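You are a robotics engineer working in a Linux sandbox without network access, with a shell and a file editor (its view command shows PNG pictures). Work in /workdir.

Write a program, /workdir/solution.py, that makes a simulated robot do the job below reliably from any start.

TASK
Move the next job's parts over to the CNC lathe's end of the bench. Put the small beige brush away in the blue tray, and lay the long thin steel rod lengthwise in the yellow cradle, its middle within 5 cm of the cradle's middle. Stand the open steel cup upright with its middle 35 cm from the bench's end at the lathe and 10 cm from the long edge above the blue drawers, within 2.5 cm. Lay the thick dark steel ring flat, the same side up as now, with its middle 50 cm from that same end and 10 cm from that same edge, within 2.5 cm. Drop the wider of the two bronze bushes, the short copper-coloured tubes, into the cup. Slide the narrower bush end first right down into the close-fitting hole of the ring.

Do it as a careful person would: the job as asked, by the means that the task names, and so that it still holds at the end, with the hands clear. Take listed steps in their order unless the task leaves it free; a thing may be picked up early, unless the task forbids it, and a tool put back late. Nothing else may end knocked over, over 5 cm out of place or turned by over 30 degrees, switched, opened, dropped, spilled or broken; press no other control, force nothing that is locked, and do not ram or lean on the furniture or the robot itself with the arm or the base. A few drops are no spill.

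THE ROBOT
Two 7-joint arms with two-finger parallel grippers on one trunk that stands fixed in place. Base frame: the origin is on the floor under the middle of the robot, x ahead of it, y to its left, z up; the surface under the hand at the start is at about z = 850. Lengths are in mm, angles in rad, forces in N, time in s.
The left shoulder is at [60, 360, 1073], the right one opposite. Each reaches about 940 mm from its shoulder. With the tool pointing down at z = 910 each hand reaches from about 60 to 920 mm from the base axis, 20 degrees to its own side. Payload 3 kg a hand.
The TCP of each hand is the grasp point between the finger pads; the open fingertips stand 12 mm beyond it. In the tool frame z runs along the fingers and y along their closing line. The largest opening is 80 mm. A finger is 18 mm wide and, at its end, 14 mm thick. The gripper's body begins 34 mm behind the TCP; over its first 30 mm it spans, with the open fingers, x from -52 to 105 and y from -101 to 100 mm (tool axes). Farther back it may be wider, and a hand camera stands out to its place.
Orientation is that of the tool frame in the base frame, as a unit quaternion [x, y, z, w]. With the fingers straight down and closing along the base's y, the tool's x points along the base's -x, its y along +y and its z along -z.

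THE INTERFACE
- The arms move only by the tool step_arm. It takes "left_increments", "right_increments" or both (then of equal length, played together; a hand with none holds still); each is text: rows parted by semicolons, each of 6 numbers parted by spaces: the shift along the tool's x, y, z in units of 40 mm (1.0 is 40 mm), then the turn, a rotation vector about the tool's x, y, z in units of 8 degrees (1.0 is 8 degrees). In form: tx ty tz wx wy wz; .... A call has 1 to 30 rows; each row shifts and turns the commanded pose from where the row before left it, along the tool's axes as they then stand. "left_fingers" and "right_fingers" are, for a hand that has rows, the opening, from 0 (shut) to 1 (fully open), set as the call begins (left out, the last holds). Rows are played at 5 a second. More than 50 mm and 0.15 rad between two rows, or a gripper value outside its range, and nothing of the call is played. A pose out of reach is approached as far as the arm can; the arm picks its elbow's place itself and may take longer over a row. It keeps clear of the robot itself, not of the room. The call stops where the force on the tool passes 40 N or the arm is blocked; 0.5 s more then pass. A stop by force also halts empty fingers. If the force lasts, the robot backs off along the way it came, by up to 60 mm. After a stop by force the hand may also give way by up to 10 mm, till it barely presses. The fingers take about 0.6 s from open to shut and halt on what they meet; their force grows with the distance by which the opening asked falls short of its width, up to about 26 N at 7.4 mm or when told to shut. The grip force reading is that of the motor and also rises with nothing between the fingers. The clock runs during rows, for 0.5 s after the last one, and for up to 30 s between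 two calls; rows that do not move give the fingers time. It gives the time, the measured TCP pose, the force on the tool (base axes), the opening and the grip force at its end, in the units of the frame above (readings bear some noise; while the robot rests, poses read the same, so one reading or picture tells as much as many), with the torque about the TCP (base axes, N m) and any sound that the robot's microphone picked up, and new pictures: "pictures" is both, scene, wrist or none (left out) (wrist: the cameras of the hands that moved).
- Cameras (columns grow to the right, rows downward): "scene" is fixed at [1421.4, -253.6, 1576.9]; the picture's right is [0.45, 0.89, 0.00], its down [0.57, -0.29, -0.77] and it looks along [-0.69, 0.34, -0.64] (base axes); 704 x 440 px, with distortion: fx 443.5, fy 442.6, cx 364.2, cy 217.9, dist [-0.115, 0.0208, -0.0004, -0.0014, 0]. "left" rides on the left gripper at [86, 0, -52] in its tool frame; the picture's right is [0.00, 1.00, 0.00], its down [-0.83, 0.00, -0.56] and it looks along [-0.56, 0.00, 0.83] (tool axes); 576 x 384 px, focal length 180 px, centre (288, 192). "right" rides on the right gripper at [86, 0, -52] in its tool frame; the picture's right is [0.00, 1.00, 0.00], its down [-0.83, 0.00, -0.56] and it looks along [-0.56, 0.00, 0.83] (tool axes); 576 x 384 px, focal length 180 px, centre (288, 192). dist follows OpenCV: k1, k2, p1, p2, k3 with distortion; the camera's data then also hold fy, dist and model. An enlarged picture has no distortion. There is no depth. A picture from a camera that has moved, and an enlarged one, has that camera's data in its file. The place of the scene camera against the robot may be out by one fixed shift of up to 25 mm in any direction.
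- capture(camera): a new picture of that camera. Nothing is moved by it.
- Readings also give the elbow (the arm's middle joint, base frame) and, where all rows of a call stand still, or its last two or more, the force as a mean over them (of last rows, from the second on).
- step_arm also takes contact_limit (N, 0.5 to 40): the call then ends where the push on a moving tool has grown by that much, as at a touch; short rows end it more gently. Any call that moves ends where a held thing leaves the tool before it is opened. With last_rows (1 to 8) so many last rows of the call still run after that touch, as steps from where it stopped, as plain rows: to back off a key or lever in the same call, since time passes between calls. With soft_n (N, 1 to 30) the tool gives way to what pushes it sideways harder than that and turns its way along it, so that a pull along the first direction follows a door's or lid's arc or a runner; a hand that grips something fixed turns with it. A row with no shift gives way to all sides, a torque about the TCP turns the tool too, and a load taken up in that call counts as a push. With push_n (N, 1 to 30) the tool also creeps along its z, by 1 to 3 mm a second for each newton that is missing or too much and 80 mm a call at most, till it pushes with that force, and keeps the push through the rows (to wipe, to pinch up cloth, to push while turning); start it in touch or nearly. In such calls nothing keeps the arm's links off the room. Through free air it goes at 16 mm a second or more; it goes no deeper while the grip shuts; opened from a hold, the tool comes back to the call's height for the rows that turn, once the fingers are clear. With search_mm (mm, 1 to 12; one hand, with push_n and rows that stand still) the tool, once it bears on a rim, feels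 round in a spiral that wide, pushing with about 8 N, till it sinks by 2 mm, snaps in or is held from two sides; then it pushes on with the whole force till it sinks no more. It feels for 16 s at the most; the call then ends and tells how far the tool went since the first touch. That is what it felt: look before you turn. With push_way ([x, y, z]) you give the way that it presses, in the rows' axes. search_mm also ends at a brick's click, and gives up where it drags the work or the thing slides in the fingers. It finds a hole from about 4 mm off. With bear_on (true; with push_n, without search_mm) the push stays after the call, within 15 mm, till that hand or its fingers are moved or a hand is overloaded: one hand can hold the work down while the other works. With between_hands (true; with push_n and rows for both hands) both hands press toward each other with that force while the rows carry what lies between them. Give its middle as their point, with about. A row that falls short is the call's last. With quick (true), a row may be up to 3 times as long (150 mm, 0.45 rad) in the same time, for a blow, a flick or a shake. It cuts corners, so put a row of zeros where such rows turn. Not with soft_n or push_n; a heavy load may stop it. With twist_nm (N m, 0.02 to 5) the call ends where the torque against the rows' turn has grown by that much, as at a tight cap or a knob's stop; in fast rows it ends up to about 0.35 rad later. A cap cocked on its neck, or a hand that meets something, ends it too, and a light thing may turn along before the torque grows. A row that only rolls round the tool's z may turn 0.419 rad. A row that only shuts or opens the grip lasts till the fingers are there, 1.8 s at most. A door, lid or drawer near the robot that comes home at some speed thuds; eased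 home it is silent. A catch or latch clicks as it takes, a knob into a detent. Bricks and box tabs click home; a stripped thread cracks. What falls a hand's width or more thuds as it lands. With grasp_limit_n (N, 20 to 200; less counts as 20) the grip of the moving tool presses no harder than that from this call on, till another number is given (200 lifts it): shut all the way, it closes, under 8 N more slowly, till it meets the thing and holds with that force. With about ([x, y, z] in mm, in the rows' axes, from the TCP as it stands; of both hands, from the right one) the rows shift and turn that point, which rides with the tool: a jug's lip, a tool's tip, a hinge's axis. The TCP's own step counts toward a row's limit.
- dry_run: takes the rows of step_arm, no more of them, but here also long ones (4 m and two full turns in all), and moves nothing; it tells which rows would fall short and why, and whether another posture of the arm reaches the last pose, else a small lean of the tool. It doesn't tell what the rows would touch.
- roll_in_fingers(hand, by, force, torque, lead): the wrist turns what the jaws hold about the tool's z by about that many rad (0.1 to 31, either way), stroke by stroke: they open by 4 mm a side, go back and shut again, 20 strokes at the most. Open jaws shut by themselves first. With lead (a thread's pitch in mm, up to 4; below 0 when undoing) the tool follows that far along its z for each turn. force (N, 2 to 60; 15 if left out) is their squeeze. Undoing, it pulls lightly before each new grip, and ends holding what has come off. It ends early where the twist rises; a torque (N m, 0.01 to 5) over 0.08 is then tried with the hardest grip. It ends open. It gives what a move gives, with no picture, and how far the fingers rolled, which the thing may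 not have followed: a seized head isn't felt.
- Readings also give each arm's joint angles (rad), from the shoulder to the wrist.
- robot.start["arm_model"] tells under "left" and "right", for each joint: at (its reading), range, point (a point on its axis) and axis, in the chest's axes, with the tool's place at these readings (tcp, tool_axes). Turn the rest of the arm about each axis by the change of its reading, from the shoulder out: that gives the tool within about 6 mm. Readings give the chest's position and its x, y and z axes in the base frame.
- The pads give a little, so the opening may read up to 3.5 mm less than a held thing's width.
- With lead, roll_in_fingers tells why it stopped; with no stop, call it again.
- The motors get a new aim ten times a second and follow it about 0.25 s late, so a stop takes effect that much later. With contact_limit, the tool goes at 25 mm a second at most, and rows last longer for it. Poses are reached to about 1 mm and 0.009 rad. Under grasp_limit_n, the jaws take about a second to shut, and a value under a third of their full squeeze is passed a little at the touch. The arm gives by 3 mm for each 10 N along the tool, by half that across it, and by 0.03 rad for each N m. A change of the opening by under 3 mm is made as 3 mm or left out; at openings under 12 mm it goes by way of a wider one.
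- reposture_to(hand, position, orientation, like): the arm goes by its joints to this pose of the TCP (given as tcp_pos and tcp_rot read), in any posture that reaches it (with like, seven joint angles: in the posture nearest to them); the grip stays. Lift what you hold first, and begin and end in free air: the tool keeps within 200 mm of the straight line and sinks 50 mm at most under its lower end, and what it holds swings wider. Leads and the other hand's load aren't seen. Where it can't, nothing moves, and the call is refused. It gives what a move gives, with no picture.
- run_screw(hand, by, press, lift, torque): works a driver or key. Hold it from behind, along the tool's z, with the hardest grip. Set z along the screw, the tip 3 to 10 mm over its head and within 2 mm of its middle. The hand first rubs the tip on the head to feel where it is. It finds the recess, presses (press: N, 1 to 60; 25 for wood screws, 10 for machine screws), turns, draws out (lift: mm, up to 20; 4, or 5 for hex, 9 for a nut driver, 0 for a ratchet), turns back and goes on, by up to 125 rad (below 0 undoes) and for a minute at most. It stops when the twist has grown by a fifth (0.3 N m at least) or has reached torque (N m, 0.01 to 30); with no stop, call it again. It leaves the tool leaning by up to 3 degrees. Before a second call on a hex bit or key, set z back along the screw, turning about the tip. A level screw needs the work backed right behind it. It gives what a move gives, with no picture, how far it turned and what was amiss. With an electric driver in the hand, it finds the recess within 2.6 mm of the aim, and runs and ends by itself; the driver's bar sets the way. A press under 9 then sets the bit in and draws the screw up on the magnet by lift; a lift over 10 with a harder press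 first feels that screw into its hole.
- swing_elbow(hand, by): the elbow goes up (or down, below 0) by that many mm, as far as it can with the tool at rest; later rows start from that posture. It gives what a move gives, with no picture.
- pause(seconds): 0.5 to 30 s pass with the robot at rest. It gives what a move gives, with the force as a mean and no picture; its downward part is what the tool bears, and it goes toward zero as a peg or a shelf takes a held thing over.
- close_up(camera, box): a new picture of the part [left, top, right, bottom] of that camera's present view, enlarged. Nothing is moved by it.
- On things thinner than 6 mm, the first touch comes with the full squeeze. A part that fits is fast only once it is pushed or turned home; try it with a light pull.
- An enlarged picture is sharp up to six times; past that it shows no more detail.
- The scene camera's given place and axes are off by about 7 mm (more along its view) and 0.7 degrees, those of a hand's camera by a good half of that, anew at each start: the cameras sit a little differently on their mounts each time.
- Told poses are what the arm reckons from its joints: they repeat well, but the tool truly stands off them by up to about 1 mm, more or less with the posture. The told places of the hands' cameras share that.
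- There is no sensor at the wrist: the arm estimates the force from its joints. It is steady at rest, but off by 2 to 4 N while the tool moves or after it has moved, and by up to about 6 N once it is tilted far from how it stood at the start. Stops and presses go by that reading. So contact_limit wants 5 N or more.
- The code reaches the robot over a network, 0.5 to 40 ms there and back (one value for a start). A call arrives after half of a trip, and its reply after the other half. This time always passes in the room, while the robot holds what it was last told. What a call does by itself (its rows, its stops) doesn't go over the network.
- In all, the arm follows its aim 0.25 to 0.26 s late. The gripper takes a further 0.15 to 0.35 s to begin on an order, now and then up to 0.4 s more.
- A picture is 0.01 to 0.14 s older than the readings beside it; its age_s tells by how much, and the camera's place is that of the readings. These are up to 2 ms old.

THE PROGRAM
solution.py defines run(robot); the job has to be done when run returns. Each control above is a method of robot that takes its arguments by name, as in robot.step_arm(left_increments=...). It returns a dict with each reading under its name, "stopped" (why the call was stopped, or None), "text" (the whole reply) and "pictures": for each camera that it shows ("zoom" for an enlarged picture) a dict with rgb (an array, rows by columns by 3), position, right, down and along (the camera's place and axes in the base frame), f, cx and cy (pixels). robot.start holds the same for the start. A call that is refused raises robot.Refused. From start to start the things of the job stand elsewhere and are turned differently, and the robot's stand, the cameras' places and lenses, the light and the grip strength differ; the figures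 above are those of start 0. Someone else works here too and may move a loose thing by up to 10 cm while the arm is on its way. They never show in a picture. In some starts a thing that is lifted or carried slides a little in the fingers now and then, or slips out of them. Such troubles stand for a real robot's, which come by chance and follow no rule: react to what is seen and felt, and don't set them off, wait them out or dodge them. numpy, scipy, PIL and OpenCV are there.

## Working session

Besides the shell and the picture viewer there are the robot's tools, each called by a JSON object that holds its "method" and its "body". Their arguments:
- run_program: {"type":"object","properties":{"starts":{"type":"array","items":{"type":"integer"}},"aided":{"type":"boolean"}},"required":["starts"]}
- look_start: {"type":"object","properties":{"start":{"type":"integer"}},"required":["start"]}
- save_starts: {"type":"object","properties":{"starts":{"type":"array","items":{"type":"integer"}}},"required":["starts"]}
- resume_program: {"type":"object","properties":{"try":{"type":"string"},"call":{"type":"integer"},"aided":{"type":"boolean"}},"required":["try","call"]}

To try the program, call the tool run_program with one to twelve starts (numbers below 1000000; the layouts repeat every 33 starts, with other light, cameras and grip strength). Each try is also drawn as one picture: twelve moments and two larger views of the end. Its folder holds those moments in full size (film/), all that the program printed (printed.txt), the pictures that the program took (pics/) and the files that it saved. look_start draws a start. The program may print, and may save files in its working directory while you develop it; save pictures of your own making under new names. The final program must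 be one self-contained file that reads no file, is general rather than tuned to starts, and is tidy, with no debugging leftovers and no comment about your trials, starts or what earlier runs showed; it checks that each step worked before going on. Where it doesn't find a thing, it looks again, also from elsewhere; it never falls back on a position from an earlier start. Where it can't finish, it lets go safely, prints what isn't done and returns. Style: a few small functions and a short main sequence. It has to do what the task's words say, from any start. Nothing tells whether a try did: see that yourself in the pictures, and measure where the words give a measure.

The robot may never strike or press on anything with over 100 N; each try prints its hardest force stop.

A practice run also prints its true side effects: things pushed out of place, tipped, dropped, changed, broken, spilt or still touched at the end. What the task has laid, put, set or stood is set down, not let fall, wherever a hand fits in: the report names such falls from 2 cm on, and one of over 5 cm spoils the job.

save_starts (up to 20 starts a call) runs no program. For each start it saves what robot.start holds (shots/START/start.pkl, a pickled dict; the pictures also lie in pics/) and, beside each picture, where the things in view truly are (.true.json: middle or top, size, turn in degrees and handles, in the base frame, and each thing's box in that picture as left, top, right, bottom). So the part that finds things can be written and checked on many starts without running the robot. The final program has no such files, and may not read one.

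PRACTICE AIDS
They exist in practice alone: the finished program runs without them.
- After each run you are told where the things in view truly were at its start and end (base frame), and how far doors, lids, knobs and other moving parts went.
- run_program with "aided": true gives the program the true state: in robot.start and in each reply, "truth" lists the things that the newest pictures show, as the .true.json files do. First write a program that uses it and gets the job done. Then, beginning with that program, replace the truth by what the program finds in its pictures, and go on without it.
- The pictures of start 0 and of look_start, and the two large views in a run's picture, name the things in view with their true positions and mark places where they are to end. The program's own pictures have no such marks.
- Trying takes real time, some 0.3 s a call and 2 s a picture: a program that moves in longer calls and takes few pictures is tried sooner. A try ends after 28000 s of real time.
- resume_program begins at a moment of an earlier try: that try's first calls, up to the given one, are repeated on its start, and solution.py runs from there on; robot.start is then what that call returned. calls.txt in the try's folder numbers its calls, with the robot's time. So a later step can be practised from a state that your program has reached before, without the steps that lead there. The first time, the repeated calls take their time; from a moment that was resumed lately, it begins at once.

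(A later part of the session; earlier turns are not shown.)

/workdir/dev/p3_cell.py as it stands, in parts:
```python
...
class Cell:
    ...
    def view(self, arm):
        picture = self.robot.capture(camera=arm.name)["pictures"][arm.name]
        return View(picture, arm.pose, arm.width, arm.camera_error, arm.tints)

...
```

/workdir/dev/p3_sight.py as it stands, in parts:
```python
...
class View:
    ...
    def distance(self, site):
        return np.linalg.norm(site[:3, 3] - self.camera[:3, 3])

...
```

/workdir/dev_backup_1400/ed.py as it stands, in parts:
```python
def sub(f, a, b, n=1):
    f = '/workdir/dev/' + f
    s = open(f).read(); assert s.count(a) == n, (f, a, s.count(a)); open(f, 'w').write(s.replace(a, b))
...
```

```bash
cd /workdir; cat dev/p3_sight.py
```

```text
# ---------------------------------------------------------------- how things look

def marks(line, count, facing=0, radius=0.0, reverse=0.0):
    """Marks spread along an edge whose brighter side is on its left.

    A mark holds its place, the edge's way, the side from which it shows (facing: 1 from the right, -1 from the
    left, 0 from above), the radius of a round body about the line, and the credit for reversed contrast."""
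    line = np.asarray(line, float)
    legs = np.diff(line, axis=0)
    run = np.r_[0, np.cumsum(np.linalg.norm(legs, axis=1))]
    at = (np.arange(count) + 0.5) * run[-1] / count
    leg = np.searchsorted(run, at) - 1
    way = legs[leg] / np.diff(run)[leg, None]
    side = facing * np.cross(way, [0, 0, 1]) if facing else np.tile([0, 0, 1], (count, 1))
    place = line[leg] + way * (at - run[leg])[:, None]
    return np.c_[place, way, side, np.zeros(count) + radius, np.full(count, reverse)]


def loop(a, b, rounding, z):
    """A closed outline with rounded corners, anticlockwise."""
    corners = np.repeat([[1, 1, 0], [-1, 1, 0], [-1, -1, 0], [1, -1, 0]], 24, axis=0)
    line = circle(rounding, z, 96) + corners * [a - rounding, b - rounding, 0]
    return np.r_[line, line[:1]]


def rim(radius, z, count, hole=False, **rest):
    return marks(loop(radius, radius, radius, z)[::-1 if hole else 1], count, **rest)


def flanks(start, end, count, radius, **rest):
    """The two outlines of a round body."""
    return np.r_[marks([start, end], count, radius=radius, **rest),
                 marks([end, start], count, radius=np.flip(radius), **rest)]


def walls(top, foot, count):
    """The outline of a solid with upright walls: its top where these face away, else its foot."""
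    return np.r_[marks(top, count, facing=-1), marks(top * [1, 1, 0] + [0, 0, foot], count, facing=1)]


@dataclass(eq=False)
class Looks:
    """What a thing shows in a picture."""
    colour: str
    spots: np.ndarray       # points that have this colour
    edges: list             # groups of marks, each with the layer of the picture in which it shows
    enough: float = 0.75    # the share of the marks that has to be in view


def bush_looks(radius):
    return Looks("tan", circle(radius - 2.5, 35, 12),
                 [("warm", rim(radius - 0.25, 35, 32)), ("light", rim(radius - 5.4, 35, 32, hole=True)),
                  ("warm", np.r_[rim(radius - 1, 0, 20, facing=1), flanks([0, 0, 3], [0, 0, 30], 5, radius - 0.5)])])


def rod_looks():
    butt, shoulder, tip, taper = [-150, 0, 8], [60, 0, 8], [150, 0, 8], np.linspace(6.5, 3, 10)
    gable = np.array([[0, 8, 4.6], [0, 0, 9.2], [0, -8, 4.6]])
    return Looks("green", grid(np.linspace(-145, 55, 20), [-3, 3], 10), [
        ("light", flanks(butt, shoulder, 16, 8.6, reverse=0.7)),
        ("green", np.r_[flanks(butt, shoulder, 16, 8.6), flanks(shoulder, tip, 10, taper)]),
        ("light", flanks(shoulder, tip, 10, taper - 1.5, reverse=0.3)),
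        ("light", np.r_[marks(gable + butt, 10, reverse=1), marks(gable + shoulder, 8, reverse=1)])])


def make_looks():
    half = np.array([[150, -85, 62], [150, -23, 10], [150, 23, 10], [150, 85, 62], [110, 85, 62], [109.5, 85, 10],
                     [-109.5, 85, 10], [-110, 85, 62], [-150, 85, 62]], float)
    return {
        "corner": Looks("grey", grid([30, 100, 170], [30, 100, 170], 0), [
            ("cold", marks([[0, 600, 0], [0, 100, 0]], 40)),
            ("light", marks([[450, 0, 0], [10, 0, 0]], 40))]),
        "cradle": Looks("yellow", grid([-90, 90], [-60, -30, 30, 60], 10), [
            ("yellow", walls(np.r_[half, half[1:] * [-1, -1, 1]], 0, 90))]),
        "tray": Looks("blue", grid([-70, 0, 70], [-48, 48], 20), [
            ("blue", walls(loop(85, 60, 8, 30), 0, 70))]),
        "brush": Looks("beige", grid([-32, -11, 11, 32], [-5, 5], 33), [
            ("tan", walls(loop(47, 17.5, 13, 33), 17, 50))]),
        "brush on its side": Looks("bristly", grid([-30, -15, 0, 15, 30], 10, 29), [
            ("tan", np.r_[marks([[-35, -16, 35], [35, -16, 35]], 18, facing=-1),
                          marks([[-35, -17, 2], [35, -17, 2]], 18, facing=1),
                          marks([[35, 4, 33], [-35, 4, 33]], 18)]),
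            ("tan", np.r_[walls(np.array([[44, -15, 31], [44, 1, 31]]), 6, 6),
                          walls(np.array([[-44, 1, 31], [-44, -15, 31]]), 6, 6)])]),
        "brush on its back": Looks("bristly", grid([-28, -9, 9, 28], [-5, 5], 30), [
            ("tan", walls(loop(47, 17.5, 13, 19), 2, 50))]),
        "rod": rod_looks(),
        "cup": Looks("grey", circle(30, 60, 12), [
            ("light", rim(25.7, 60, 36, hole=True)),
            ("light", rim(35, 60, 36, reverse=0.7)),
            ("light", np.r_[rim(35, 1, 24, facing=1, reverse=1), flanks([0, 0, 3], [0, 0, 55], 6, 35, reverse=1)])]),
        "ring": Looks("grey", circle(28, 25, 12), [
            ("light", rim(16, 24.5, 36, hole=True)),
            ("light", rim(39.7, 1, 36, facing=1, reverse=1)),
            ("light", np.r_[rim(39, 24, 36, facing=1, reverse=0.5), rim(40, 24.5, 36, facing=-1, reverse=1)])]),
        "wide bush": bush_looks(20),
        "narrow bush": bush_looks(16),
    }


# ---------------------------------------------------------------- pictures

def sample(image, pixels):
    return cv2.remap(image, pixels, None, cv2.INTER_LINEAR)


def slopes(layer, noise, blur=1.0):
    """The layer's gradient, scaled so that every clear edge has a crest of about one."""
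    slope = np.dstack(np.gradient(cv2.GaussianBlur(layer, (0, 0), blur))[::-1])
    return slope / (cv2.dilate(np.linalg.norm(slope, axis=2), np.ones((5, 5))) + noise)[..., None]


def mount(error):
    """The small shift and turn by which a camera sits off its told place."""
    out = pose(*error[:3])
    out[:3, :3] = Rotation.from_rotvec(error[3:]).as_matrix()
    return out


class View:
    """A picture of a hand's camera."""
    BENCH_POINTS = grid(np.arange(590, 950, 12), np.arange(-500, 650, 12), BENCH)
    BENCH_TINT = np.float32([0.95, 1.02, 1.03])

    def __init__(self, picture, hand, opening, error, tints):
        self.told = pose(*picture["position"])
        self.told[:3, :3] = np.array([picture["right"], picture["down"], picture["along"]]).T
        self.camera = self.told @ mount(error)
        self.range = min(520, 3.2 * (self.camera[2, 3] - BENCH))
        self.f, self.centre = picture["f"], np.array([picture["cx"], picture["cy"]]) - 0.5
        self.bench = self.pixels(apply(np.linalg.inv(self.camera), self.BENCH_POINTS))[None]
        self.open = np.ones(picture["rgb"].shape[:2], np.float32)
        for side in (1, -1):
            self.hide(hand, np.r_[grid([-11, 11], side * (opening / 2 + np.array([-3, 17])), -14),
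                                  grid([-11, 11], side * (opening / 2 - 3), 14),
                                  grid([-14, 14], side * (opening / 2 + np.array([6, 42])), 34)])
        self.hide(hand, grid([-23, 23], [-104, 104], [32, 50]))
        rgb = self.balance(cv2.GaussianBlur(picture["rgb"].astype(np.float32) / 255, (0, 0), 0.7), tints)
        self.colours = self.sort_colours(rgb)
        self.bronze = cv2.dilate(cv2.blur(self.colours["tan"], (3, 3)), np.ones((5, 5)))
        warm = rgb[..., 0] - rgb[..., 2]
        self.slopes = {name: slopes(self.colours[name], 0.03, 1.6) for name in ("tan", "yellow", "blue", "green")}
        self.slopes.update(light=slopes(np.log(rgb.mean(2) + 0.05), 0.012), warm=slopes(warm, 0.006),
                           cold=slopes(-warm, 0.003))

    def balance(self, rgb, tints):
        """Takes out the camera's colour cast, going by the tints that it has seen on the bench, these included."""
        bench = sample(rgb * self.open[..., None], self.bench)[0]
        bare = bench[bench.min(1) > 0.6 * bench.max(1)]
        tints.append(bare / bare.mean(1, keepdims=True))
        return rgb * self.BENCH_TINT / np.median(np.vstack([self.BENCH_TINT, *tints]), 0)

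    def sort_colours(self, rgb):
        """How much each pixel has of each colour. The rod is a shade greener than the bench."""
        hue, saturation, value = cv2.split(cv2.cvtColor(rgb, cv2.COLOR_RGB2HSV))
        strong = ramp(saturation, 0.2, 0.34) * ramp(saturation * value, 0.02, 0.06)
        colours = {name: strong * ramp(hue, low - 3, low + 3) * ramp(hue, high + 3, high - 3)
                   for name, low, high in (("tan", 20, 42), ("yellow", 42, 64), ("blue", 208, 232))}
        grey = 1 - strong
        green = cv2.GaussianBlur(np.log((rgb[..., 1] + 0.04) / (rgb @ np.float32([0.4, 0, 0.6]) + 0.04)), (0, 0), 1)
        bare = sample(grey * self.open, self.bench) > 0.9
        green -= np.median(sample(green, self.bench)[bare]) if bare.any() else 0
        light = np.log(value + 0.05)
        rough = cv2.blur(np.abs(light - cv2.medianBlur(light, 5)), (5, 5))
        beige = colours["tan"] * ramp(saturation, 0.58, 0.48) * ramp(value, 0.25, 0.4) * ramp(rough, 0.02, 0.01)
        return dict(colours, grey=grey, green=grey * ramp(green, 0, 0.025), beige=beige,
                    bristly=ramp(rough, 0.01, 0.04))

    def hide(self, frame, corners):
        pixels = self.pixels(apply(np.linalg.inv(self.camera) @ frame, corners))
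        cv2.fillConvexPoly(self.open, cv2.convexHull(pixels.astype(np.int32)), 0)

    def shift(self, error, point):
        """How far a point that was seen moves along its level with a better guess of the camera's error."""
        camera = self.told @ mount(error)
        ray = camera[:3, :3] @ apply(np.linalg.inv(self.camera), point)[0]
        return (camera[:3, 3] + ray * (point[0, 2] - camera[2, 3]) / ray[2] - point[0])[:2]

    def distance(self, site):
        return np.linalg.norm(site[:3, 3] - self.camera[:3, 3])

    def pixels(self, points):
        return (points[..., :2] * (self.f / np.maximum(points[..., 2:], 10)) + self.centre).astype(np.float32)

    def on_plane(self, pixels, z):
        rays = np.c_[(pixels - self.centre) / self.f, np.ones(len(pixels))] @ self.camera[:3, :3].T
        return self.camera[:3, 3] + rays * ((z - self.camera[2, 3]) / np.minimum(rays[:, 2], -0.05))[:, None]

    def match(self, layer, group, frames, free):
        """For each pose: how well the marks lie on edges, how many are in view, and how many face the camera."""
        place = apply(frames, group[:, :3])
        way, side = (group[:, i:i + 3] @ frames[:, :3, :3].transpose(0, 2, 1) for i in (3, 6))
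        normal = np.cross(way, place)
        normal /= np.linalg.norm(normal, axis=-1, keepdims=True)
        pixels = self.pixels(place - group[:, 9:10] * normal)
        slope = sample(self.slopes[layer], pixels) / np.linalg.norm(normal[..., :2], axis=-1, keepdims=True)
        across = slope[..., 0] * normal[..., 0] + slope[..., 1] * normal[..., 1]
        along = slope[..., 0] * normal[..., 1] - slope[..., 1] * normal[..., 0]
        fit = np.maximum(np.maximum(across, -across * group[:, 10]) - along ** 2 / (np.abs(across) + 0.3), 0)
        faces = (side * place).sum(-1) < 0
        shows = faces * sample(free, pixels)
        return (fit * shows).sum(1) / (shows.sum(1) + 0.01), shows.sum(1), faces.sum(1)

    def score(self, looks, sites, every=1):
        """How well the picture shows a thing at each of these poses, and how much of it would be in view."""
        frames = (np.linalg.inv(self.camera) @ sites).astype(np.float32)
        free = self.open * (1 - self.bronze) if looks.colour == "grey" else self.open
        fit, shows, faces = np.array([self.match(layer, group[::every].astype(np.float32), frames, free)
                                      for layer, group in looks.edges]).transpose(1, 0, 2)
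        fit = np.exp((shows * np.log(fit + 0.02)).sum(0) / (shows.sum(0) + 1e-6)) - 0.02
        share = shows.sum(0) / np.maximum(faces.sum(0), 1)
        spots = self.pixels(apply(frames, looks.spots.astype(np.float32)))
        free = sample(free, spots)
        colour = (sample(self.colours[looks.colour], spots) * free).sum(1) / (free.sum(1) + 0.01)
        return fit * ramp(share / looks.enough, 0.5, 1) * ramp(colour, 0.1, 0.55), share

    def guesses(self, looks, levels, count, rng):
        """Poses on these levels that put a mark of the thing's first group on one of the picture's edges."""
        layer, group = looks.edges[0]
        slope = self.slopes[layer]
        crests = np.argwhere(np.linalg.norm(slope, axis=2) * self.open > 0.4)
        if not len(crests):
            return np.zeros((0, 4, 4))
        rows, columns = crests[rng.integers(len(crests), size=count)].T
        m, level = rng.choice(group, count), rng.choice(levels, count)
        pixels, across = np.c_[columns, rows], slope[rows, columns]
        here = self.on_plane(pixels, level + m[:, 2])
        way = self.on_plane(pixels + across[:, ::-1] * [-1, 1], level + m[:, 2]) - here
        yaw = np.arctan2(way[:, 1], way[:, 0]) - np.arctan2(m[:, 4], m[:, 3])
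        return pose(*here.T, yaw) @ pose(*-(m[:, :3] + m[:, 9:10] * np.cross(m[:, 3:6], [0, 0, 1])).T)

    def settle(self, looks, sites, rng, reach=60.0, pull=0.0):
        """Shifts and turns poses till they fit, at some cost for leaving the first; gives the best and its score."""
        extent, first = np.abs(looks.edges[0][1][:, :2]).max(), sites[0]
        for keep, size in zip((10, 8, 6, 4, 2, 1, 1, 1), np.geomspace(reach, 2, 8)):
            sites = sites[np.argsort(-self.score(looks, sites)[0])[:keep]]
            steps = rng.choice([-size, 0, size], (150, 3)) * 30 ** -rng.random((150, 3))
            steps[0] = 0
            tried = sites[:, None] @ pose(steps[:, 0], steps[:, 1], 0, steps[:, 2] / extent)
            scores = self.score(looks, tried.reshape(-1, 4, 4))[0].reshape(len(sites), -1) - pull * apart(tried, first)
            sites = tried[np.arange(len(sites)), scores.argmax(1)]
        return sites[scores.max(1).argmax()], scores.max()

    def rod_is_level(self, hand):
        """Whether the rod in a hand runs level from the fingers to under the camera."""
        tilts = np.arange(-24, 25, 3)
        frames = poses(0, range(-2, 3), (-9, -6, -3), 0, np.radians(tilts))
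        frames = np.linalg.inv(self.camera) @ pose(*numbers(hand)[:4]) @ frames
        sides = grid([-15, -88], 8, 4.6), grid([-88, -15], -8, 4.6)
        groups = (np.concatenate([marks(side[::way], 20) for side in sides]) for way in (1, -1))
        right, wrong = (self.match("green", group, frames, self.open)[0] for group in groups)
        fit = (right - wrong).reshape(-1, len(tilts)).max(0)
        return fit.max() > 0.35 and abs(tilts[fit.argmax()]) < 10
```

```bash
cd /workdir; cat dev/p3_cell.py; cat dev/hooks.py; cat dev/log.sh
```

```text
# ---------------------------------------------------------------- the cell

class Cell:
    """The two arms, and what their cameras have shown of the bench."""
    HOSTS = {"wide bush": "cup", "narrow bush": "ring"}
    LOOKOUTS = {"left": [(630, 420, 1090, 0), (640, 150, 1000, 1.1), (630, 150, 1090, -0.3), (640, 150, 1000, -1.7)],
                "right": [(640, 0, 1000, 1.9), (630, -20, 1090, 0.3), (640, 0, 1000, -1.1)],
                "corner": [(-300, 1070, 0), (-290, 1080, 0.1), (-310, 1030, -0.5), (-280, 1110, -0.2)]}

    def __init__(self, robot):
        self.robot, self.rng = robot, np.random.default_rng(0)
        self.arms = self.left, self.right = Arm(robot, "left"), Arm(robot, "right")
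        self.things = {thing.name: thing for thing in make_things()}
        self.looks = make_looks()
        self.corner = None      # of the bench at the lathe: x runs from the long edge, y from the end
        self.tracks = []

    def others(self, thing):
        return [other for other in self.things.values() if other.name != thing.name and other.pose is not None]

    def go(self, arm, goal, **options):
        """Takes an empty hand to a pose, with the other arm out of the way."""
        for other in self.arms:
            if other.twisted or other is not arm and apart(other.pose, other.rest) > 20:
                other.park()
        return arm.travel(goal, **options)

    def view(self, arm):
        picture = self.robot.capture(camera=arm.name)["pictures"][arm.name]
        return View(picture, arm.pose, arm.width, arm.camera_error, arm.tints)

    def level(self, thing, sites):
        """The height of what would bear a thing at each site."""
        level = np.full(len(sites), BENCH)
        for other in self.others(thing):
            if other.name in ("cradle", "tray"):
                local = apply(np.linalg.inv(other.pose), sites[:, :3, 3])
                level[(np.abs(local[:, :2]) < other.blocks[0][2:4]).all(1)] += other.floor
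        return level

    def possible(self, thing, sites):
        """Which sites lie on the bench, at the right height, and near where the thing was."""
        good = (np.abs(sites[:, :2, 3] - self.corner[:2, 3] - [260, 770]) < [270, 620]).all(1)
        good &= np.abs(sites[:, 2, 3] - self.level(thing, sites)) < 1
        return good if thing.lost else good & (apart(sites, thing.pose) < 170)

    def expect(self, thing, site):
        """Notes where a thing should have come to rest."""
        x, y, _, yaw = numbers(site)[:4]
        thing.pose, thing.track = pose(x, y, self.level(thing, site[None])[0], yaw if thing.turns <= 2 else 0), []

    def fit_near(self, view, thing):
        """The pose near a thing's last one that fits the picture best, and its score."""
        looks = replace(self.looks[thing.stance()], enough=0.36 if thing.name == "cradle" else 0.6)
        if thing.pose is None or view.score(looks, thing.pose[None])[1][0] < 0.7 * looks.enough:
            return None, 0
        site, score = view.settle(looks, thing.pose[None], self.rng, 15, pull=0.002)
        return (site, score) if score > 0.4 and apart(site, thing.pose) < 25 else (None, 0)

    def fit_anywhere(self, view, thing):
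        """The same for all poses that the thing may have come to."""
        looks = self.looks[thing.stance()]
        sites = view.guesses(looks, BENCH + np.array([0, 0, 4, 10]), 30000, self.rng)
        sites = sites[self.possible(thing, sites)]
        if not len(sites):
            return None, 0
        site, score = view.settle(looks, sites[np.argsort(-view.score(looks, sites, 3)[0])[:200]], self.rng)
        if thing.name == "rod":
            site, score = view.settle(looks, site @ poses(np.arange(-120, 121, 3), 0, 0, [0, np.pi]), self.rng, 15)
        return (site, score) if self.possible(thing, site[None])[0] else (None, 0)

    def fit_hosted(self, view, bush, host):
        """The same for a bush that is in the cup, or in or on the ring, where its top shows best."""
        play, face = np.arange(-7, 7.1, 0.7), np.arange(-36, 36.1, 1.2)
        local = poses(play, play, host.floor) if host.floor else poses([-1, 0, 1], [-1, 0, 1], np.arange(-3, 28, 0.5))
        if not host.floor and not bush.settled:
            local = np.r_[local, poses(face, face, host.top()[0, 2])]
        sites = pose(*host.pose[:3, 3]) @ local
        looks = self.looks[bush.name]
        scores = view.score(replace(looks, edges=looks.edges[:2]), sites)[0]
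        return sites[scores.argmax()], scores.max()

    def locate(self, view, thing):
        """The pose in which the picture shows a thing, with its score; that is 0 if it doesn't show."""
        found = [self.fit_near(view, thing)]
        if found[-1][1] < 0.62:
            site, score = self.fit_anywhere(view, thing)
            found += [(site, score)] if score > max(0.48, found[-1][1] + 0.05) else []
        host = self.things.get(self.HOSTS.get(thing.name))
        if host and host.pose is not None:
            site, score = self.fit_hosted(view, thing, host)
            if score > 0.4 and (score > found[-1][1] or apart(found[-1][0], host.pose) < 40):
                found += [(site, score)]
        site, score = found[-1]
        return (site, score) if score and view.distance(site) < view.range * (0.55 if thing.tipped else 1) else (None, 0)

    def locate_tipped(self, view, brush, site, score):
        """The same for a brush that may have tipped over; notes it if another way up fits clearly better."""
        for quarters in range(3):
            found = self.locate(view, replace(brush, tipped=quarters, pose=None))
            if found[1] > max(0.62, score + 0.05):
                (site, score), brush.tipped = found, quarters
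        return site, score

    def look(self, arm, expected=None, held=None, grasp=None):
        """Takes a picture and notes where it shows things; an expected thing that doesn't show is lost."""
        view = self.view(arm)
        if held:
            view.hide(arm.pose @ np.linalg.inv(grasp), held.box())
        if expected:
            expected.lost = True
        seen = []
        for thing in self.things.values():
            site, score = (None, 0) if thing is held else self.locate(view, thing)
            if thing is expected and thing.name == "brush":
                site, score = self.locate_tipped(view, thing, site, score)
            if score and not self.mistaken(view, thing, site, score) and not self.known_better(view, thing, site):
                self.note(arm, view, thing, site, score)
                seen.append(thing)
        self.calibrate()
        for thing in seen:
            thing.pose = pose(*view.shift(arm.camera_error, apply(thing.pose, thing.top()))) @ thing.pose

    def mistaken(self, view, thing, site, score):
        """Whether the other bush fits better in the place of this one."""
        if thing.name not in self.HOSTS or thing.pose is not None and apart(site, thing.pose) <= 15:
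            return False
        other, = set(self.HOSTS) - {thing.name}
        return view.settle(self.looks[other], site[None], self.rng, 8)[1] > score

    def known_better(self, view, thing, site):
        """Whether a long thing has been seen at about this site from nearer by."""
        distance = view.distance(site)
        return (thing.turns <= 2 and not thing.lost and distance > 1.3 * thing.seen_from
                and apart(site, thing.pose) < distance / 7)

    def note(self, arm, view, thing, site, score):
        """Keeps a sighting; those of round things also serve to calibrate the cameras."""
        if thing.pose is None or apart(site, thing.pose) > 20:
            thing.track = []
        if thing.turns > 2:
            site = pose(*site[:3, 3])
        elif thing.turns == 2 and thing.tipped != 1 and thing.pose is not None and site[:2, 0] @ thing.pose[:2, 0] < 0:
            site = site @ pose(yaw=np.pi)
        thing.pose, thing.lost, thing.seen_from = site, False, view.distance(site)
        if thing.turns > 2 and score > 0.5 and site[2, 3] == BENCH:
            if not thing.track:
                self.tracks.append(thing.track)
            top = apply(site, thing.top())
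            ray = apply(np.linalg.inv(view.camera), top)[0]
            doubt = 0.4 + 0.003 * (ray @ ray) / (view.camera[2, 3] - top[0, 2])
            thing.track.append((self.arms.index(arm), view.told, ray, top[0, 2], doubt))

    def calibrate(self):
        """Finds the cameras' errors with which all sightings of each round thing agree best."""
        tracks = [[np.array(part) for part in zip(*track)] for track in self.tracks if len(track) > 1]
        scale = np.array([2.2, 2.2, 5, 0.004, 0.004, 0.004])

        def misfits(errors):
            mounts = np.array([mount(error * scale) for error in errors.reshape(2, 6)])
            out = [errors]
            for arm, told, ray, z, doubt in tracks:
                camera = told @ mounts[arm]
                ray = np.einsum("nij,nj->ni", camera[:, :3, :3], ray)
                place = camera[:, :2, 3] + ray[:, :2] * ((z - camera[:, 2, 3]) / ray[:, 2])[:, None]
                out.append(((place - np.average(place, 0, doubt ** -2)) / doubt[:, None]).ravel())
            return np.concatenate(out)
        errors = least_squares(misfits, np.ravel([arm.camera_error / scale for arm in self.arms]), loss="soft_l1").x
        self.left.camera_error, self.right.camera_error = errors.reshape(2, 6) * scale

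    def find_corner(self):
        """Finds the corner, in the end from just inside the long edge, where the bench's front does not show."""
        corners = poses(np.arange(440, 680, 3), np.arange(-760, -440, 5), BENCH)
        edge = 525 if self.corner is None else self.corner[0, 3]
        for lookout in self.LOOKOUTS["corner"] * 2:
            self.go(self.right, pose(edge + 115, *lookout))
            view = self.view(self.right)
            site, score = view.settle(self.looks["corner"], corners, self.rng, 10)
            if score > 0.55 and 12 < view.camera[0, 3] - site[0, 3] < 60:
                return site
            edge = site[0, 3] if score > 0.55 else edge
        raise Trouble("the bench's end was not found")

    def survey(self):
        """Looks at the bench from several heights and sides. A hand that starts beside the lathe first leaves it."""
        if self.right.pose[1, 3] < -350:
            self.right.move(pose(y=-330 - self.right.pose[1, 3]) @ self.right.pose)
        self.corner = self.find_corner()
        for arm in self.arms:
            for lookout in self.LOOKOUTS[arm.name]:
                self.go(arm, pose(*lookout), opening=80)
                self.look(arm)
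        self.corner = self.find_corner()
        for thing in self.things.values():
            with suppress(Trouble):
                self.find(thing)

    def find(self, thing):
        """Looks for a lost thing: where it last was, then all along the bench."""
        places = [(x, y, 1050, turn) for turn in (0, 1.2) for y in (-250, 0, 200, 400, 600) for x in (620, 780)]
        if thing.pose is not None:
            places[:0] = [(*thing.pose[:2, 3], z, turn) for z, turn in ((1010, 0), (1040, 1.4), (1000, -1.2))]
        for x, y, z, turn in places:
            if not thing.lost:
                return
            arm = min(self.arms, key=lambda arm: np.hypot(*(arm.shoulder[:2] - [x, y])))
            way = np.array([x, max(y, self.corner[1, 3] + 280)]) - arm.shoulder[:2]
            x, y = arm.shoulder[:2] + way * min(1, 700 / np.hypot(*way))
            self.go(arm, pose(x, y, z, np.arctan2(way[1], way[0]) - arm.side * turn), opening=80)
            self.look(arm, thing)
        if thing.lost:
            raise Trouble(f"the {thing.name} was not found")

# ---- development harness
import pickle as _pk, time as _tm, builtins as _bi
_NAMES = {"yellow cradle": "cradle", "bush tray": "tray", "small hand brush": "brush", "long drift": "rod", "steel housing": "cup",
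          "ring gauge": "ring", "large bronze bush": "wide bush", "small bronze bush": "narrow bush", "bench front strip": "strip"}
_LOG = open('log.txt', 'w')
np.set_printoptions(suppress=True, linewidth=200)
def print(*a, **k):
    _bi.print(*a, file=_LOG, flush=True)
    if a and str(a[0]).startswith(('Not done', '!!', 'Trying')): _bi.print(*a)
class _Spy:
    def __init__(s, robot):
        s.r = robot; s.start = robot.start; s.Refused = robot.Refused; s.n = 0; s.meta = []; s.truth = {}; s.last = robot.start
        s.note(robot.start)
    def note(s, r):
        for t in r.get('truth', []):
            if t['name'] in _NAMES: s.truth[_NAMES[t['name']]] = {k: t[k] for k in t if k not in ('name', 'box')}
    def __getattr__(s, name):
        f = getattr(s.r, name)
        def g(**k):
            r = f(**k); s.n += 1; s.note(r)
            if 'left_tcp_pos' in r: s.last = r
            for c, p in r.get('pictures', {}).items():
                s.meta.append(dict(n=s.n, cam=k.get('camera', c), kind=c, truth=dict(s.truth), seen=[_NAMES.get(t['name']) for t in r.get('truth', [])],
                                   read={a: b for a, b in s.last.items() if a.endswith(('_pos', '_rot', '_width'))}))
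            if r.get('stopped'):
                a = 'left' if 'left_increments' in k else 'right'
                print('      [%d] stop' % s.n, r[a + '_tcp_pos'], r[a + '_ft_force'], r[a + '_grip_width'], r['stopped'][:110])
            for a in ('left', 'right'):
                j = r.get(a + '_joint angles')
                if j is not None and (a + '_increments' in k or k.get('hand') == a) and np.abs(j)[[0, 2, 4]].max() > 1.4:
                    print('      [%d] joints' % s.n, a, np.round(j, 2), np.round(r[a + '_tcp_pos']))
            if 'out of reach' in r.get('text', ''):
                print('      [%d] short' % s.n, [l[:150] for l in r['text'].split('\n') if 'out of reach' in l])
            if name == 'step_arm':
                extra = [l for l in r['text'].split('\n') if 'sound' in l or 'heard' in l or 'thud' in l]
                if extra: print('      [%d]' % s.n, extra)
            return r
        return g
def _true(n):
    t = SPY.truth.get(n)
    if t:
        p = t.get('centre') or t['top']
        return pose(p[0], p[1], t.get('foot_top_z', [850])[0], np.radians(t['yaw'])), t.get('tilt', 0), p
    return None, 0, None
_look = Cell.look
def _look2(self, arm, expected=None, held=None, grasp=None):
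    self.scores = {}
    _look(self, arm, expected, held, grasp)
    out = []
    for th in self.things.values():
        T, tilt, c = _true(th.name)
        tag = th.name[:4]
        if th is held:
            if T is not None: out.append('HELD %s tilt %s w %.1f' % ((np.linalg.inv(arm.pose) @ np.r_[c, 1] - np.linalg.inv(grasp) @ np.r_[th.top()[0] / 2, 1])[:3].round(1), tilt, arm.width))
        elif T is None:
            if th is expected: out.append('%s %s %s' % (tag.upper(), self.scores.get(th.name), numbers(th.pose)[:4].round(1)))
        elif th.pose is not None:
            e = numbers(np.linalg.inv(T) @ th.pose); bad = np.linalg.norm(e[:3]) > 12 or (th.turns < 3 and abs(wrap(e[3] * th.turns)) > .2)
            if th is expected or bad: out.append('%s %s %s%s' % (tag.upper() if th is expected else tag, self.scores.get(th.name), e[:3 if th.turns > 2 else 4].round(1), ' tilt %s' % tilt if tilt else ''))
    print('    [%d] look %s' % (SPY.n, arm.name[0]), ' | '.join(out))
Cell.look = _look2
_note = Cell.note
def _note2(self, arm, view, thing, site, score):
    self.scores[thing.name] = round(float(score), 2) + 10 * thing.tipped; _note(self, arm, view, thing, site, score)
Cell.note = _note2
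_shift, _dip = shift, dip
def shift(cell, arm, grasp, hand, goal):
    print(goal.thing.name, arm.name, 'direct' if goal.reached else 'relay', goal.deliver and goal.deliver.__name__, numbers(hand).round(2), numbers(grasp).round(2))
    _shift(cell, arm, grasp, hand, goal)
def dip(*a):
    d = _dip(*a); print('   slide depth', round(d, 1)); return d
_fc = Cell.find_corner
def _fc2(self):
    c = _fc(self); p = SPY.truth.get('strip', {}).get('top')
    print('corner', numbers(c)[[0, 1, 3]].round(3), p and (p[0] - 123, p[1] - 700)); return c
Cell.find_corner = _fc2
_run = run
def run(robot):
    global SPY
    SPY = spy = _Spy(robot)
    t0 = _tm.time(); c0 = _tm.process_time()
    try:
        _run(spy)
    finally:
        if 'truth' in robot.start:
            spy.capture(camera='scene')
            print('END', {k: (v.get('centre') or v['top'], v['yaw'], v.get('tilt')) for k, v in spy.truth.items()})
        print('real', round(_tm.time() - t0), 'cpu', round(_tm.process_time() - c0))
        _pk.dump(spy.meta, open('meta.pkl', 'wb'))
#!/bin/bash
sed -e 's/stopped in row [0-9]* (\(.\)[a-z]* hand): /\1 /; s/the force on the tool changed by as much.*/touch/; s/; the commanded.*//' "$@" | cut -c1-${W:-200}
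```

```bash
cd /workdir; cat dev/p4_job.py
```

```text
# ---------------------------------------------------------------- handling

def lower(arm, goal, step=4.0, force=6):
    """Goes down till it touches; gives how far it stays over the goal."""
    for _ in range(3):
        height = arm.pose[2, 3]
        if arm.move(goal, step, contact_limit=force) or height - arm.pose[2, 3] < 2:
            break
    return arm.pose[2, 3] - goal[2, 3]


def aim(cell, arm, thing, hand):
    """Looks at a thing; gives the pose to take it in, or None if things no longer lie as planned."""
    planned, tipped = thing.pose, thing.tipped
    cell.look(arm, thing)
    if thing.lost or thing.tipped != tipped:
        thing.blocked.append(hand)
        return None
    moved = thing.pose @ np.linalg.inv(planned)
    room = clearance(apply(moved @ hand[None], hand_points(thing.opening)), cell.others(thing), thing.pose[2, 3])[0]
    return moved @ hand if apart(thing.pose, planned) <= 20 and abs(numbers(moved)[3]) <= 0.2 and room >= 3 else None


def approach(cell, arm, thing, hand):
    """Comes down over a thing, and aims from high up and again from close by; gives what aim() gives."""
    if not cell.go(arm, hover_over(hand), opening=thing.opening):
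        thing.blocked.append(hand)
        return None
    hand = aim(cell, arm, thing, hand)
    if hand is None:
        return None
    arm.move(raised(hand, max(45, BENCH + 88 - (hand @ HAND_CAMERA)[2])), step=20, contact_limit=10)
    return aim(cell, arm, thing, hand)


def lifted(hand, grasp, lift):
    """The hand's pose with the foot of what it holds so far over the bench."""
    return raised(hand, BENCH + lift - (hand @ np.linalg.inv(grasp))[..., 2, 3])


def take(arm, thing, hand):
    """Grips a thing, and checks by the fingers' opening that it is held."""
    if not arm.move(raised(hand, 40), contact_limit=10) or lower(arm, hand, step=6) > 3:
        thing.blocked.append(hand)
        raise Trouble(f"the hand does not get down to the {thing.name}")
    arm.grip(0)
    if abs(arm.width - thing.width) > 5:
        arm.grip(thing.opening)
        raise Trouble(f"the {thing.name} is not between the fingers")
    thing.settled = False


def check_balance(cell, arm, rod, grasp, hand):
    """Lifts the rod, and puts it back unless it is seen to hang level."""
    if arm.move(lifted(hand, grasp, 100), step=15) and not cell.view(arm).rod_is_level(arm.pose):
        lower(arm, hand, step=6)
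        let_go(arm, rod)
        raise Trouble("the rod hangs askew")


def haul(cell, arm, thing, grasp, goal):
    """Carries a thing slowly to a pose of the hand, and no higher than what lies along its way asks for."""
    way = route(cell, arm, thing, grasp, goal) @ grasp
    points = np.r_[apply(np.linalg.inv(grasp), thing.footprint()), hand_points(thing.width)]
    heights = way[:, 2, 3] + thing.lift + climb(apply(way, points), cell.others(thing))
    heights[[0, -1]] = np.maximum(heights[[0, -1]], [arm.pose[2, 3], goal[2, 3]])
    rows = np.arange(len(way))
    way[:, 2, 3] = (heights - 7 * np.abs(rows - rows[:, None])).max(1)
    arrived = arm.holds() and arm.rise(way[0, 2, 3]) and arm.follow(np.r_[[arm.pose], way[1:]])
    if not arm.holds():
        raise Trouble(f"the {thing.name} was lost on the way")
    if not arrived:
        raise Trouble(f"the arm does not get there with the {thing.name}")


def carry(cell, arm, grasp, goal, landing=best_landing):
    """Brings what the hand holds over its best site, as it looks from there; gives the hand's pose at the site."""
    for looks in range(6):
        hand = landing(cell, arm, grasp, goal)
        if looks and apart(hand, arm.pose) < 10 and np.abs(hand - arm.pose)[:3, :3].max() < 0.3:
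            return hand
        haul(cell, arm, goal.thing, grasp, lifted(hand, grasp, 75 if goal.host else 0))
        cell.look(arm, goal.host, goal.thing, grasp)
        if goal.host and goal.host.lost or goal.first and not goal.first.reached():
            raise Trouble(f"the {goal.host.name} is not where it was")
    raise Trouble(f"the place for the {goal.thing.name} keeps changing")


def let_go(arm, thing):
    thing.settled = arm.holds()
    arm.grip(min(thing.opening, thing.width + 12))


def set_down(cell, arm, grasp, goal):
    hand = carry(cell, arm, grasp, goal)
    arm.move(raised(hand, 25), step=15, contact_limit=10)
    gap = lower(arm, raised(hand, -4), step=3)
    if gap > 20 or not arm.holds():
        raise Trouble(f"the {goal.thing.name} was not set down")
    let_go(arm, goal.thing)


def drop_in(cell, arm, grasp, goal):
    hand = carry(cell, arm, grasp, goal)
    if lower(arm, raised(hand, -14)) > 9 or not arm.holds():
        raise Trouble(f"the {goal.thing.name} does not go in")
    let_go(arm, goal.thing)


def dipped(side, shift, depth, lean=22):
    """The narrow bush in the frame of the hole's mouth, leaned by so many degrees about one edge of its foot."""
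    return pose(0, side * (16 + shift), -depth) @ pose(lean_y=-side * np.radians(lean)) @ pose(0, -side * 16)


def best_dip(cell, arm, grasp, goal):
    """The cost of dipping the bush into its hole, the hand's upright pose at the mouth, and the side to lean to."""
    options = []
    for side in (1, -1):
        leaned = dipped(side, 5, 0) @ grasp
        hands, costs = hand_costs(arm, goal.thing, leaned, goal.sites(arm)[0], cell.others(goal.thing))
        options.append((costs[0], hands[0] @ np.linalg.inv(leaned) @ grasp, side))
    return min(options, key=lambda option: option[0])


def dip(arm, bush, grasp, mouth, side):
    """Feels for the ring's face, dips the bush's edge into the hole and rights the bush against the hole's side;
    gives how deep it then goes in."""
    arm.move(mouth @ dipped(side, 8, -14) @ grasp, step=15, contact_limit=10)
    face = lower(arm, mouth @ dipped(side, 8, 6) @ grasp, step=1.5) - 6
    if not -4 < face < 9:
        bush.blocked.append(mouth @ dipped(side, 5, 0) @ grasp)
        raise Trouble("the ring's face is not felt")
    mouth = raised(mouth, face)
    rows, *keys = np.transpose([(0, 8, 0, 22), (1, 8, -4, 22), (4, -7, -4, 22), (8, -7, 3.4, 22), (14, 2.5, 3.4, 22),
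                                (27, 4.5, 3.4, 0), (30, 4.5, 5.4, 0)])
    arm.follow(mouth @ dipped(side, *(np.interp(np.arange(31), rows, key) for key in keys)) @ grasp)
    return 15 - lower(arm, raised(arm.pose, (mouth @ grasp)[2, 3] - 15 - arm.pose[2, 3]), step=3)


def slide_in(cell, arm, grasp, goal):
    mouth = carry(cell, arm, grasp, goal, lambda *args: best_dip(*args)[1]) @ np.linalg.inv(grasp)
    cost, _, side = best_dip(cell, arm, grasp, goal)
    if not np.isfinite(cost) or dip(arm, goal.thing, grasp, mouth, side) < 1.7 and arm.holds():
        raise Trouble("the narrow bush does not go in")
    let_go(arm, goal.thing)
    press_home(arm, BENCH + goal.thing.top()[0, 2] + 12)
    goal.thing.settled = True


def press_home(arm, height):
    """Presses on the bush with the fingertips, crosswise by turns, till the hand gets down to this height."""
    for force in (20, 20, 30, 30):
        x, y, _, yaw = numbers(arm.pose)[:4]
        hand = pose(x, y, height, yaw - np.sign(arm.wrist(arm.pose)[1]) * np.pi / 2)
        arm.rise(height + 32)
        arm.move(raised(hand, 32), opening=6)
        gap = lower(arm, raised(hand, -4), step=3, force=force) - 4
        if gap < 2.5:
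            return
        if gap > 24:
            break
    raise Trouble("the narrow bush does not go right down")


def drag(cell, arm, grasp, goal):
    arm.move(best_landing(cell, arm, grasp, goal), step=6, contact_limit=12)
    let_go(arm, goal.thing)


def upending(yaw=0.0):
    """The poses of a hand that swings the brush, held near one end, from lying to standing."""
    angle = np.linspace(0, np.pi / 2, 25)
    height = 73.5 * np.sin(angle) + 17 * np.cos(angle)
    return pose(26, yaw=yaw) @ pose(0, 0, height, 0, angle - np.pi / 4) @ pose(z=3.5)


def upending_sites(cell, arm, brush, turn):
    """Sites with room and reach to swing the brush up, and down again after a turn; the best first."""
    others, yaws = cell.others(brush), np.radians(np.arange(0, 360, 15))
    sites = cell.corner @ poses(np.arange(75, 330, 25), np.arange(320, 1075, 25), 0, yaws) @ pose(-26)
    laid = sites @ upending(turn)[0] @ np.linalg.inv(upending()[0])
    costs = apart(sites, brush.pose) / 100 + squeeze(clearance(apply(laid, brush.footprint()), others, BENCH), 8, 45)
    for hand in np.r_[upending()[[0, -1]], upending(turn)[[0, -1]]]:
        costs += hand_costs(arm, replace(brush, turns=1), hand, sites, others)[1]
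    sites, costs = with_room(brush, sites, costs, others, 8, 45)
    return sites[:20], costs[:20]


def swing(arm, brush, path):
    """Takes the brush through these poses of the hand, just over the bench, and sets it down."""
    arm.move(raised(path[0], 12), step=10)
    if arm.follow(np.r_[[arm.pose], raised(path[1:], 12)]):
        lower(arm, raised(path[-1], -4), step=3)
    let_go(arm, brush)


def turn_over(cell, arm, grasp, goal):
    """Stands the brush on end, takes it again from another side, and lays it down on its bristles."""
    brush = goal.thing
    turn = brush.tipped * np.pi / 2 * np.sign(arm.pose[:3, 1] @ brush.pose[:3, 1])

    def landing(*_):
        for site in upending_sites(cell, arm, brush, turn)[0]:
            return site @ grasp
        raise Trouble("there is no room to right the brush")
    site = carry(cell, arm, grasp, goal, landing) @ np.linalg.inv(grasp)
    swing(arm, brush, site @ upending())
    down = site @ upending(turn)[::-1]
    cell.go(arm, raised(down[0], 60), opening=brush.opening)
    take(arm, brush, down[0])
    swing(arm, brush, down)
    brush.tipped = 0


def put_aside(cell, arm, thing, grasp):
    """Lets go safely of what the hand holds."""
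    with suppress(Trouble):
        set_down(cell, arm, grasp, aside(cell, thing))
    if arm.holds():
        lower(arm, lifted(arm.pose, grasp, -4))
        let_go(arm, thing)


def shift(cell, arm, grasp, hand, goal):
    """Makes one planned move of a thing, and looks where it has come to."""
    thing = goal.thing
    hand = approach(cell, arm, thing, hand)
    if hand is None or goal.reached and goal.reached() and thing.settled:
        return
    try:
        take(arm, thing, hand)
        if thing.name == "rod" and goal.deliver is not drag:
            check_balance(cell, arm, thing, grasp, hand)
        (goal.deliver or set_down)(cell, arm, grasp, goal)
    except Trouble as trouble:
        print(f"Trying again, as {trouble}.")
        if arm.holds():
            put_aside(cell, arm, thing, grasp)
    cell.expect(thing, arm.pose @ np.linalg.inv(grasp))
    arm.rise(HOVER)
    arm.grip(thing.opening)
    cell.look(arm, thing)


def bring(cell, goal):
    """Moves a thing, from hand to hand where it must, till it is seen at its goal; gives the number of moves."""
    for moves in range(14):
        for thing in filter(None, (goal.host, goal.thing)):
            cell.find(thing)
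        due = goal.first if goal.first and not goal.first.reached() and not goal.reached() else goal
        move = None if due.reached() and due.thing.settled else plan(cell, due)
        if due.reached() and not move:
            return moves
        shift(cell, *(move or plan_clearing(cell, due)))
    raise Trouble(f"the {goal.thing.name} does not get to its place")


# ---------------------------------------------------------------- the job

def within(thing, host):
    """The numbers of a thing's pose in another one's frame."""
    return numbers(np.linalg.inv(host.pose) @ thing.pose)


def upright(cell, brush):
    return Goal(brush, lambda arm: upending_sites(cell, arm, brush, brush.tipped * np.pi / 2),
                lambda: not brush.tipped, deliver=turn_over, grasps=[(upending()[0], 0)])


def brush_in_tray(cell, brush, tray):
    def sites(arm):
        local = poses(np.arange(-54, 55, 9), np.arange(-32, 33, 8), tray.floor, np.radians(np.arange(0, 180, 12)))
        local = local[(np.abs(apply(local, brush.footprint())[..., :2]) < [82, 57]).all((1, 2))]
        return with_room(brush, tray.pose @ local, apart(local, pose()) / 50, cell.others(brush), 5, 14)

    def reached():
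        x, y = within(brush, tray)[:2]
        return abs(x) < 66 and abs(y) < 42 and not brush.tipped
    return Goal(brush, sites, reached, tray, first=upright(cell, brush))


def rod_in_cradle(rod, cradle):
    def sites(arm):
        along, roll = grid((0, 7, 14, 21), np.radians((0, -5, 5, -10, 10, -16, 16))).T
        local = pose(along, 0, cradle.floor + 8, 0, 0, roll) @ pose(z=-8)
        costs = abs(along - 7) / 10 + 12 * abs(roll)
        return np.concatenate(cradle.turned(cradle.pose)[:, None] @ local), np.tile(costs, 2)

    def reached():
        x, y, _, yaw = within(rod, cradle)[:4]
        return np.hypot(x, y) < 38 and abs(y) < 18 and abs(np.sin(yaw)) < 0.1
    return Goal(rod, sites, reached, cradle)


def on_its_place(cell, thing, tolerance=20):
    place, play = cell.corner @ PLACES[thing.name], poses((-6, 0, 6), (-6, 0, 6))
    return Goal(thing, lambda arm: with_room(thing, place @ play, apart(play, pose()), cell.others(thing), 3, 10),
                lambda: apart(thing.pose, place) < tolerance)


def bush_in(cell, bush, host, deliver):
    return Goal(bush, lambda arm: (raised(host.pose, host.top()[0, 2])[None], np.zeros(1)),
                lambda: apart(bush.pose, host.pose) < 14 and bush.pose[2, 3] < BENCH + 9,
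                host, deliver, on_its_place(cell, host, tolerance=13))


def work(cell):
    """Goes through the job, and again till a fresh look shows all of it done; gives what isn't done."""
    cradle, tray, brush, rod, cup, ring, wide, narrow = cell.things.values()
    goals = [brush_in_tray(cell, brush, tray), rod_in_cradle(rod, cradle), on_its_place(cell, cup),
             on_its_place(cell, ring), bush_in(cell, wide, cup, drop_in), bush_in(cell, narrow, ring, slide_in)]
    for again in range(4):
        moves, troubles = 0, []
        for goal in goals:
            goal.thing.lost |= again > 0
            try:
                moves += bring(cell, goal)
            except Trouble as trouble:
                troubles.append(trouble)
        if not moves and (again > 1 or not troubles):
            break
    return troubles


def run(robot):
    cell = Cell(robot)
    try:
        cell.survey()
        troubles = work(cell)
    except Trouble as trouble:
        troubles = [trouble]
    for trouble in troubles:
        print("Not done:", trouble)
    for arm in cell.arms:
        arm.park()
```

```bash
cd /workdir; python3 - <<'E'
import sys; sys.path.insert(0,'dev')
from ed import *
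sub('dev/p3_cell.py','''        return (site, score) if score and view.distance(site) < view.range * (0.55 if thing.tipped else 1) else (None, 0)
''','''        sight = view.range * (0.55 if thing.tipped else 1)
        return (site, score) if score and view.distance(site) < sight else (None, 0)
''')
E
awk 'length>120{print FILENAME": "FNR}' dev/p1_core.py dev/p2_things.py dev/p3_sight.py dev/p3_cell.py dev/p4_job.py; dev/build.sh dev/hooks.py; rm -rf dev_backup_1550; cp -r dev dev_backup_1550; wc -l solution.py; ls runs | tail -5
```

```text
dev/p3_cell.py: 97
1373 solution.py
035_start204
035_start206
035_start210
035_start212
036_start176Traceback (most recent call last):
  File "<stdin>", line 3, in <module>
  File "/workdir/dev/ed.py", line 3, in sub
    s = open(f).read(); assert s.count(a) == n, (f, a, s.count(a)); open(f, 'w').write(s.replace(a, b))
        ~~~~^^^
FileNotFoundError: [Errno 2] No such file or directory: '/workdir/dev/dev/p3_cell.py'
```

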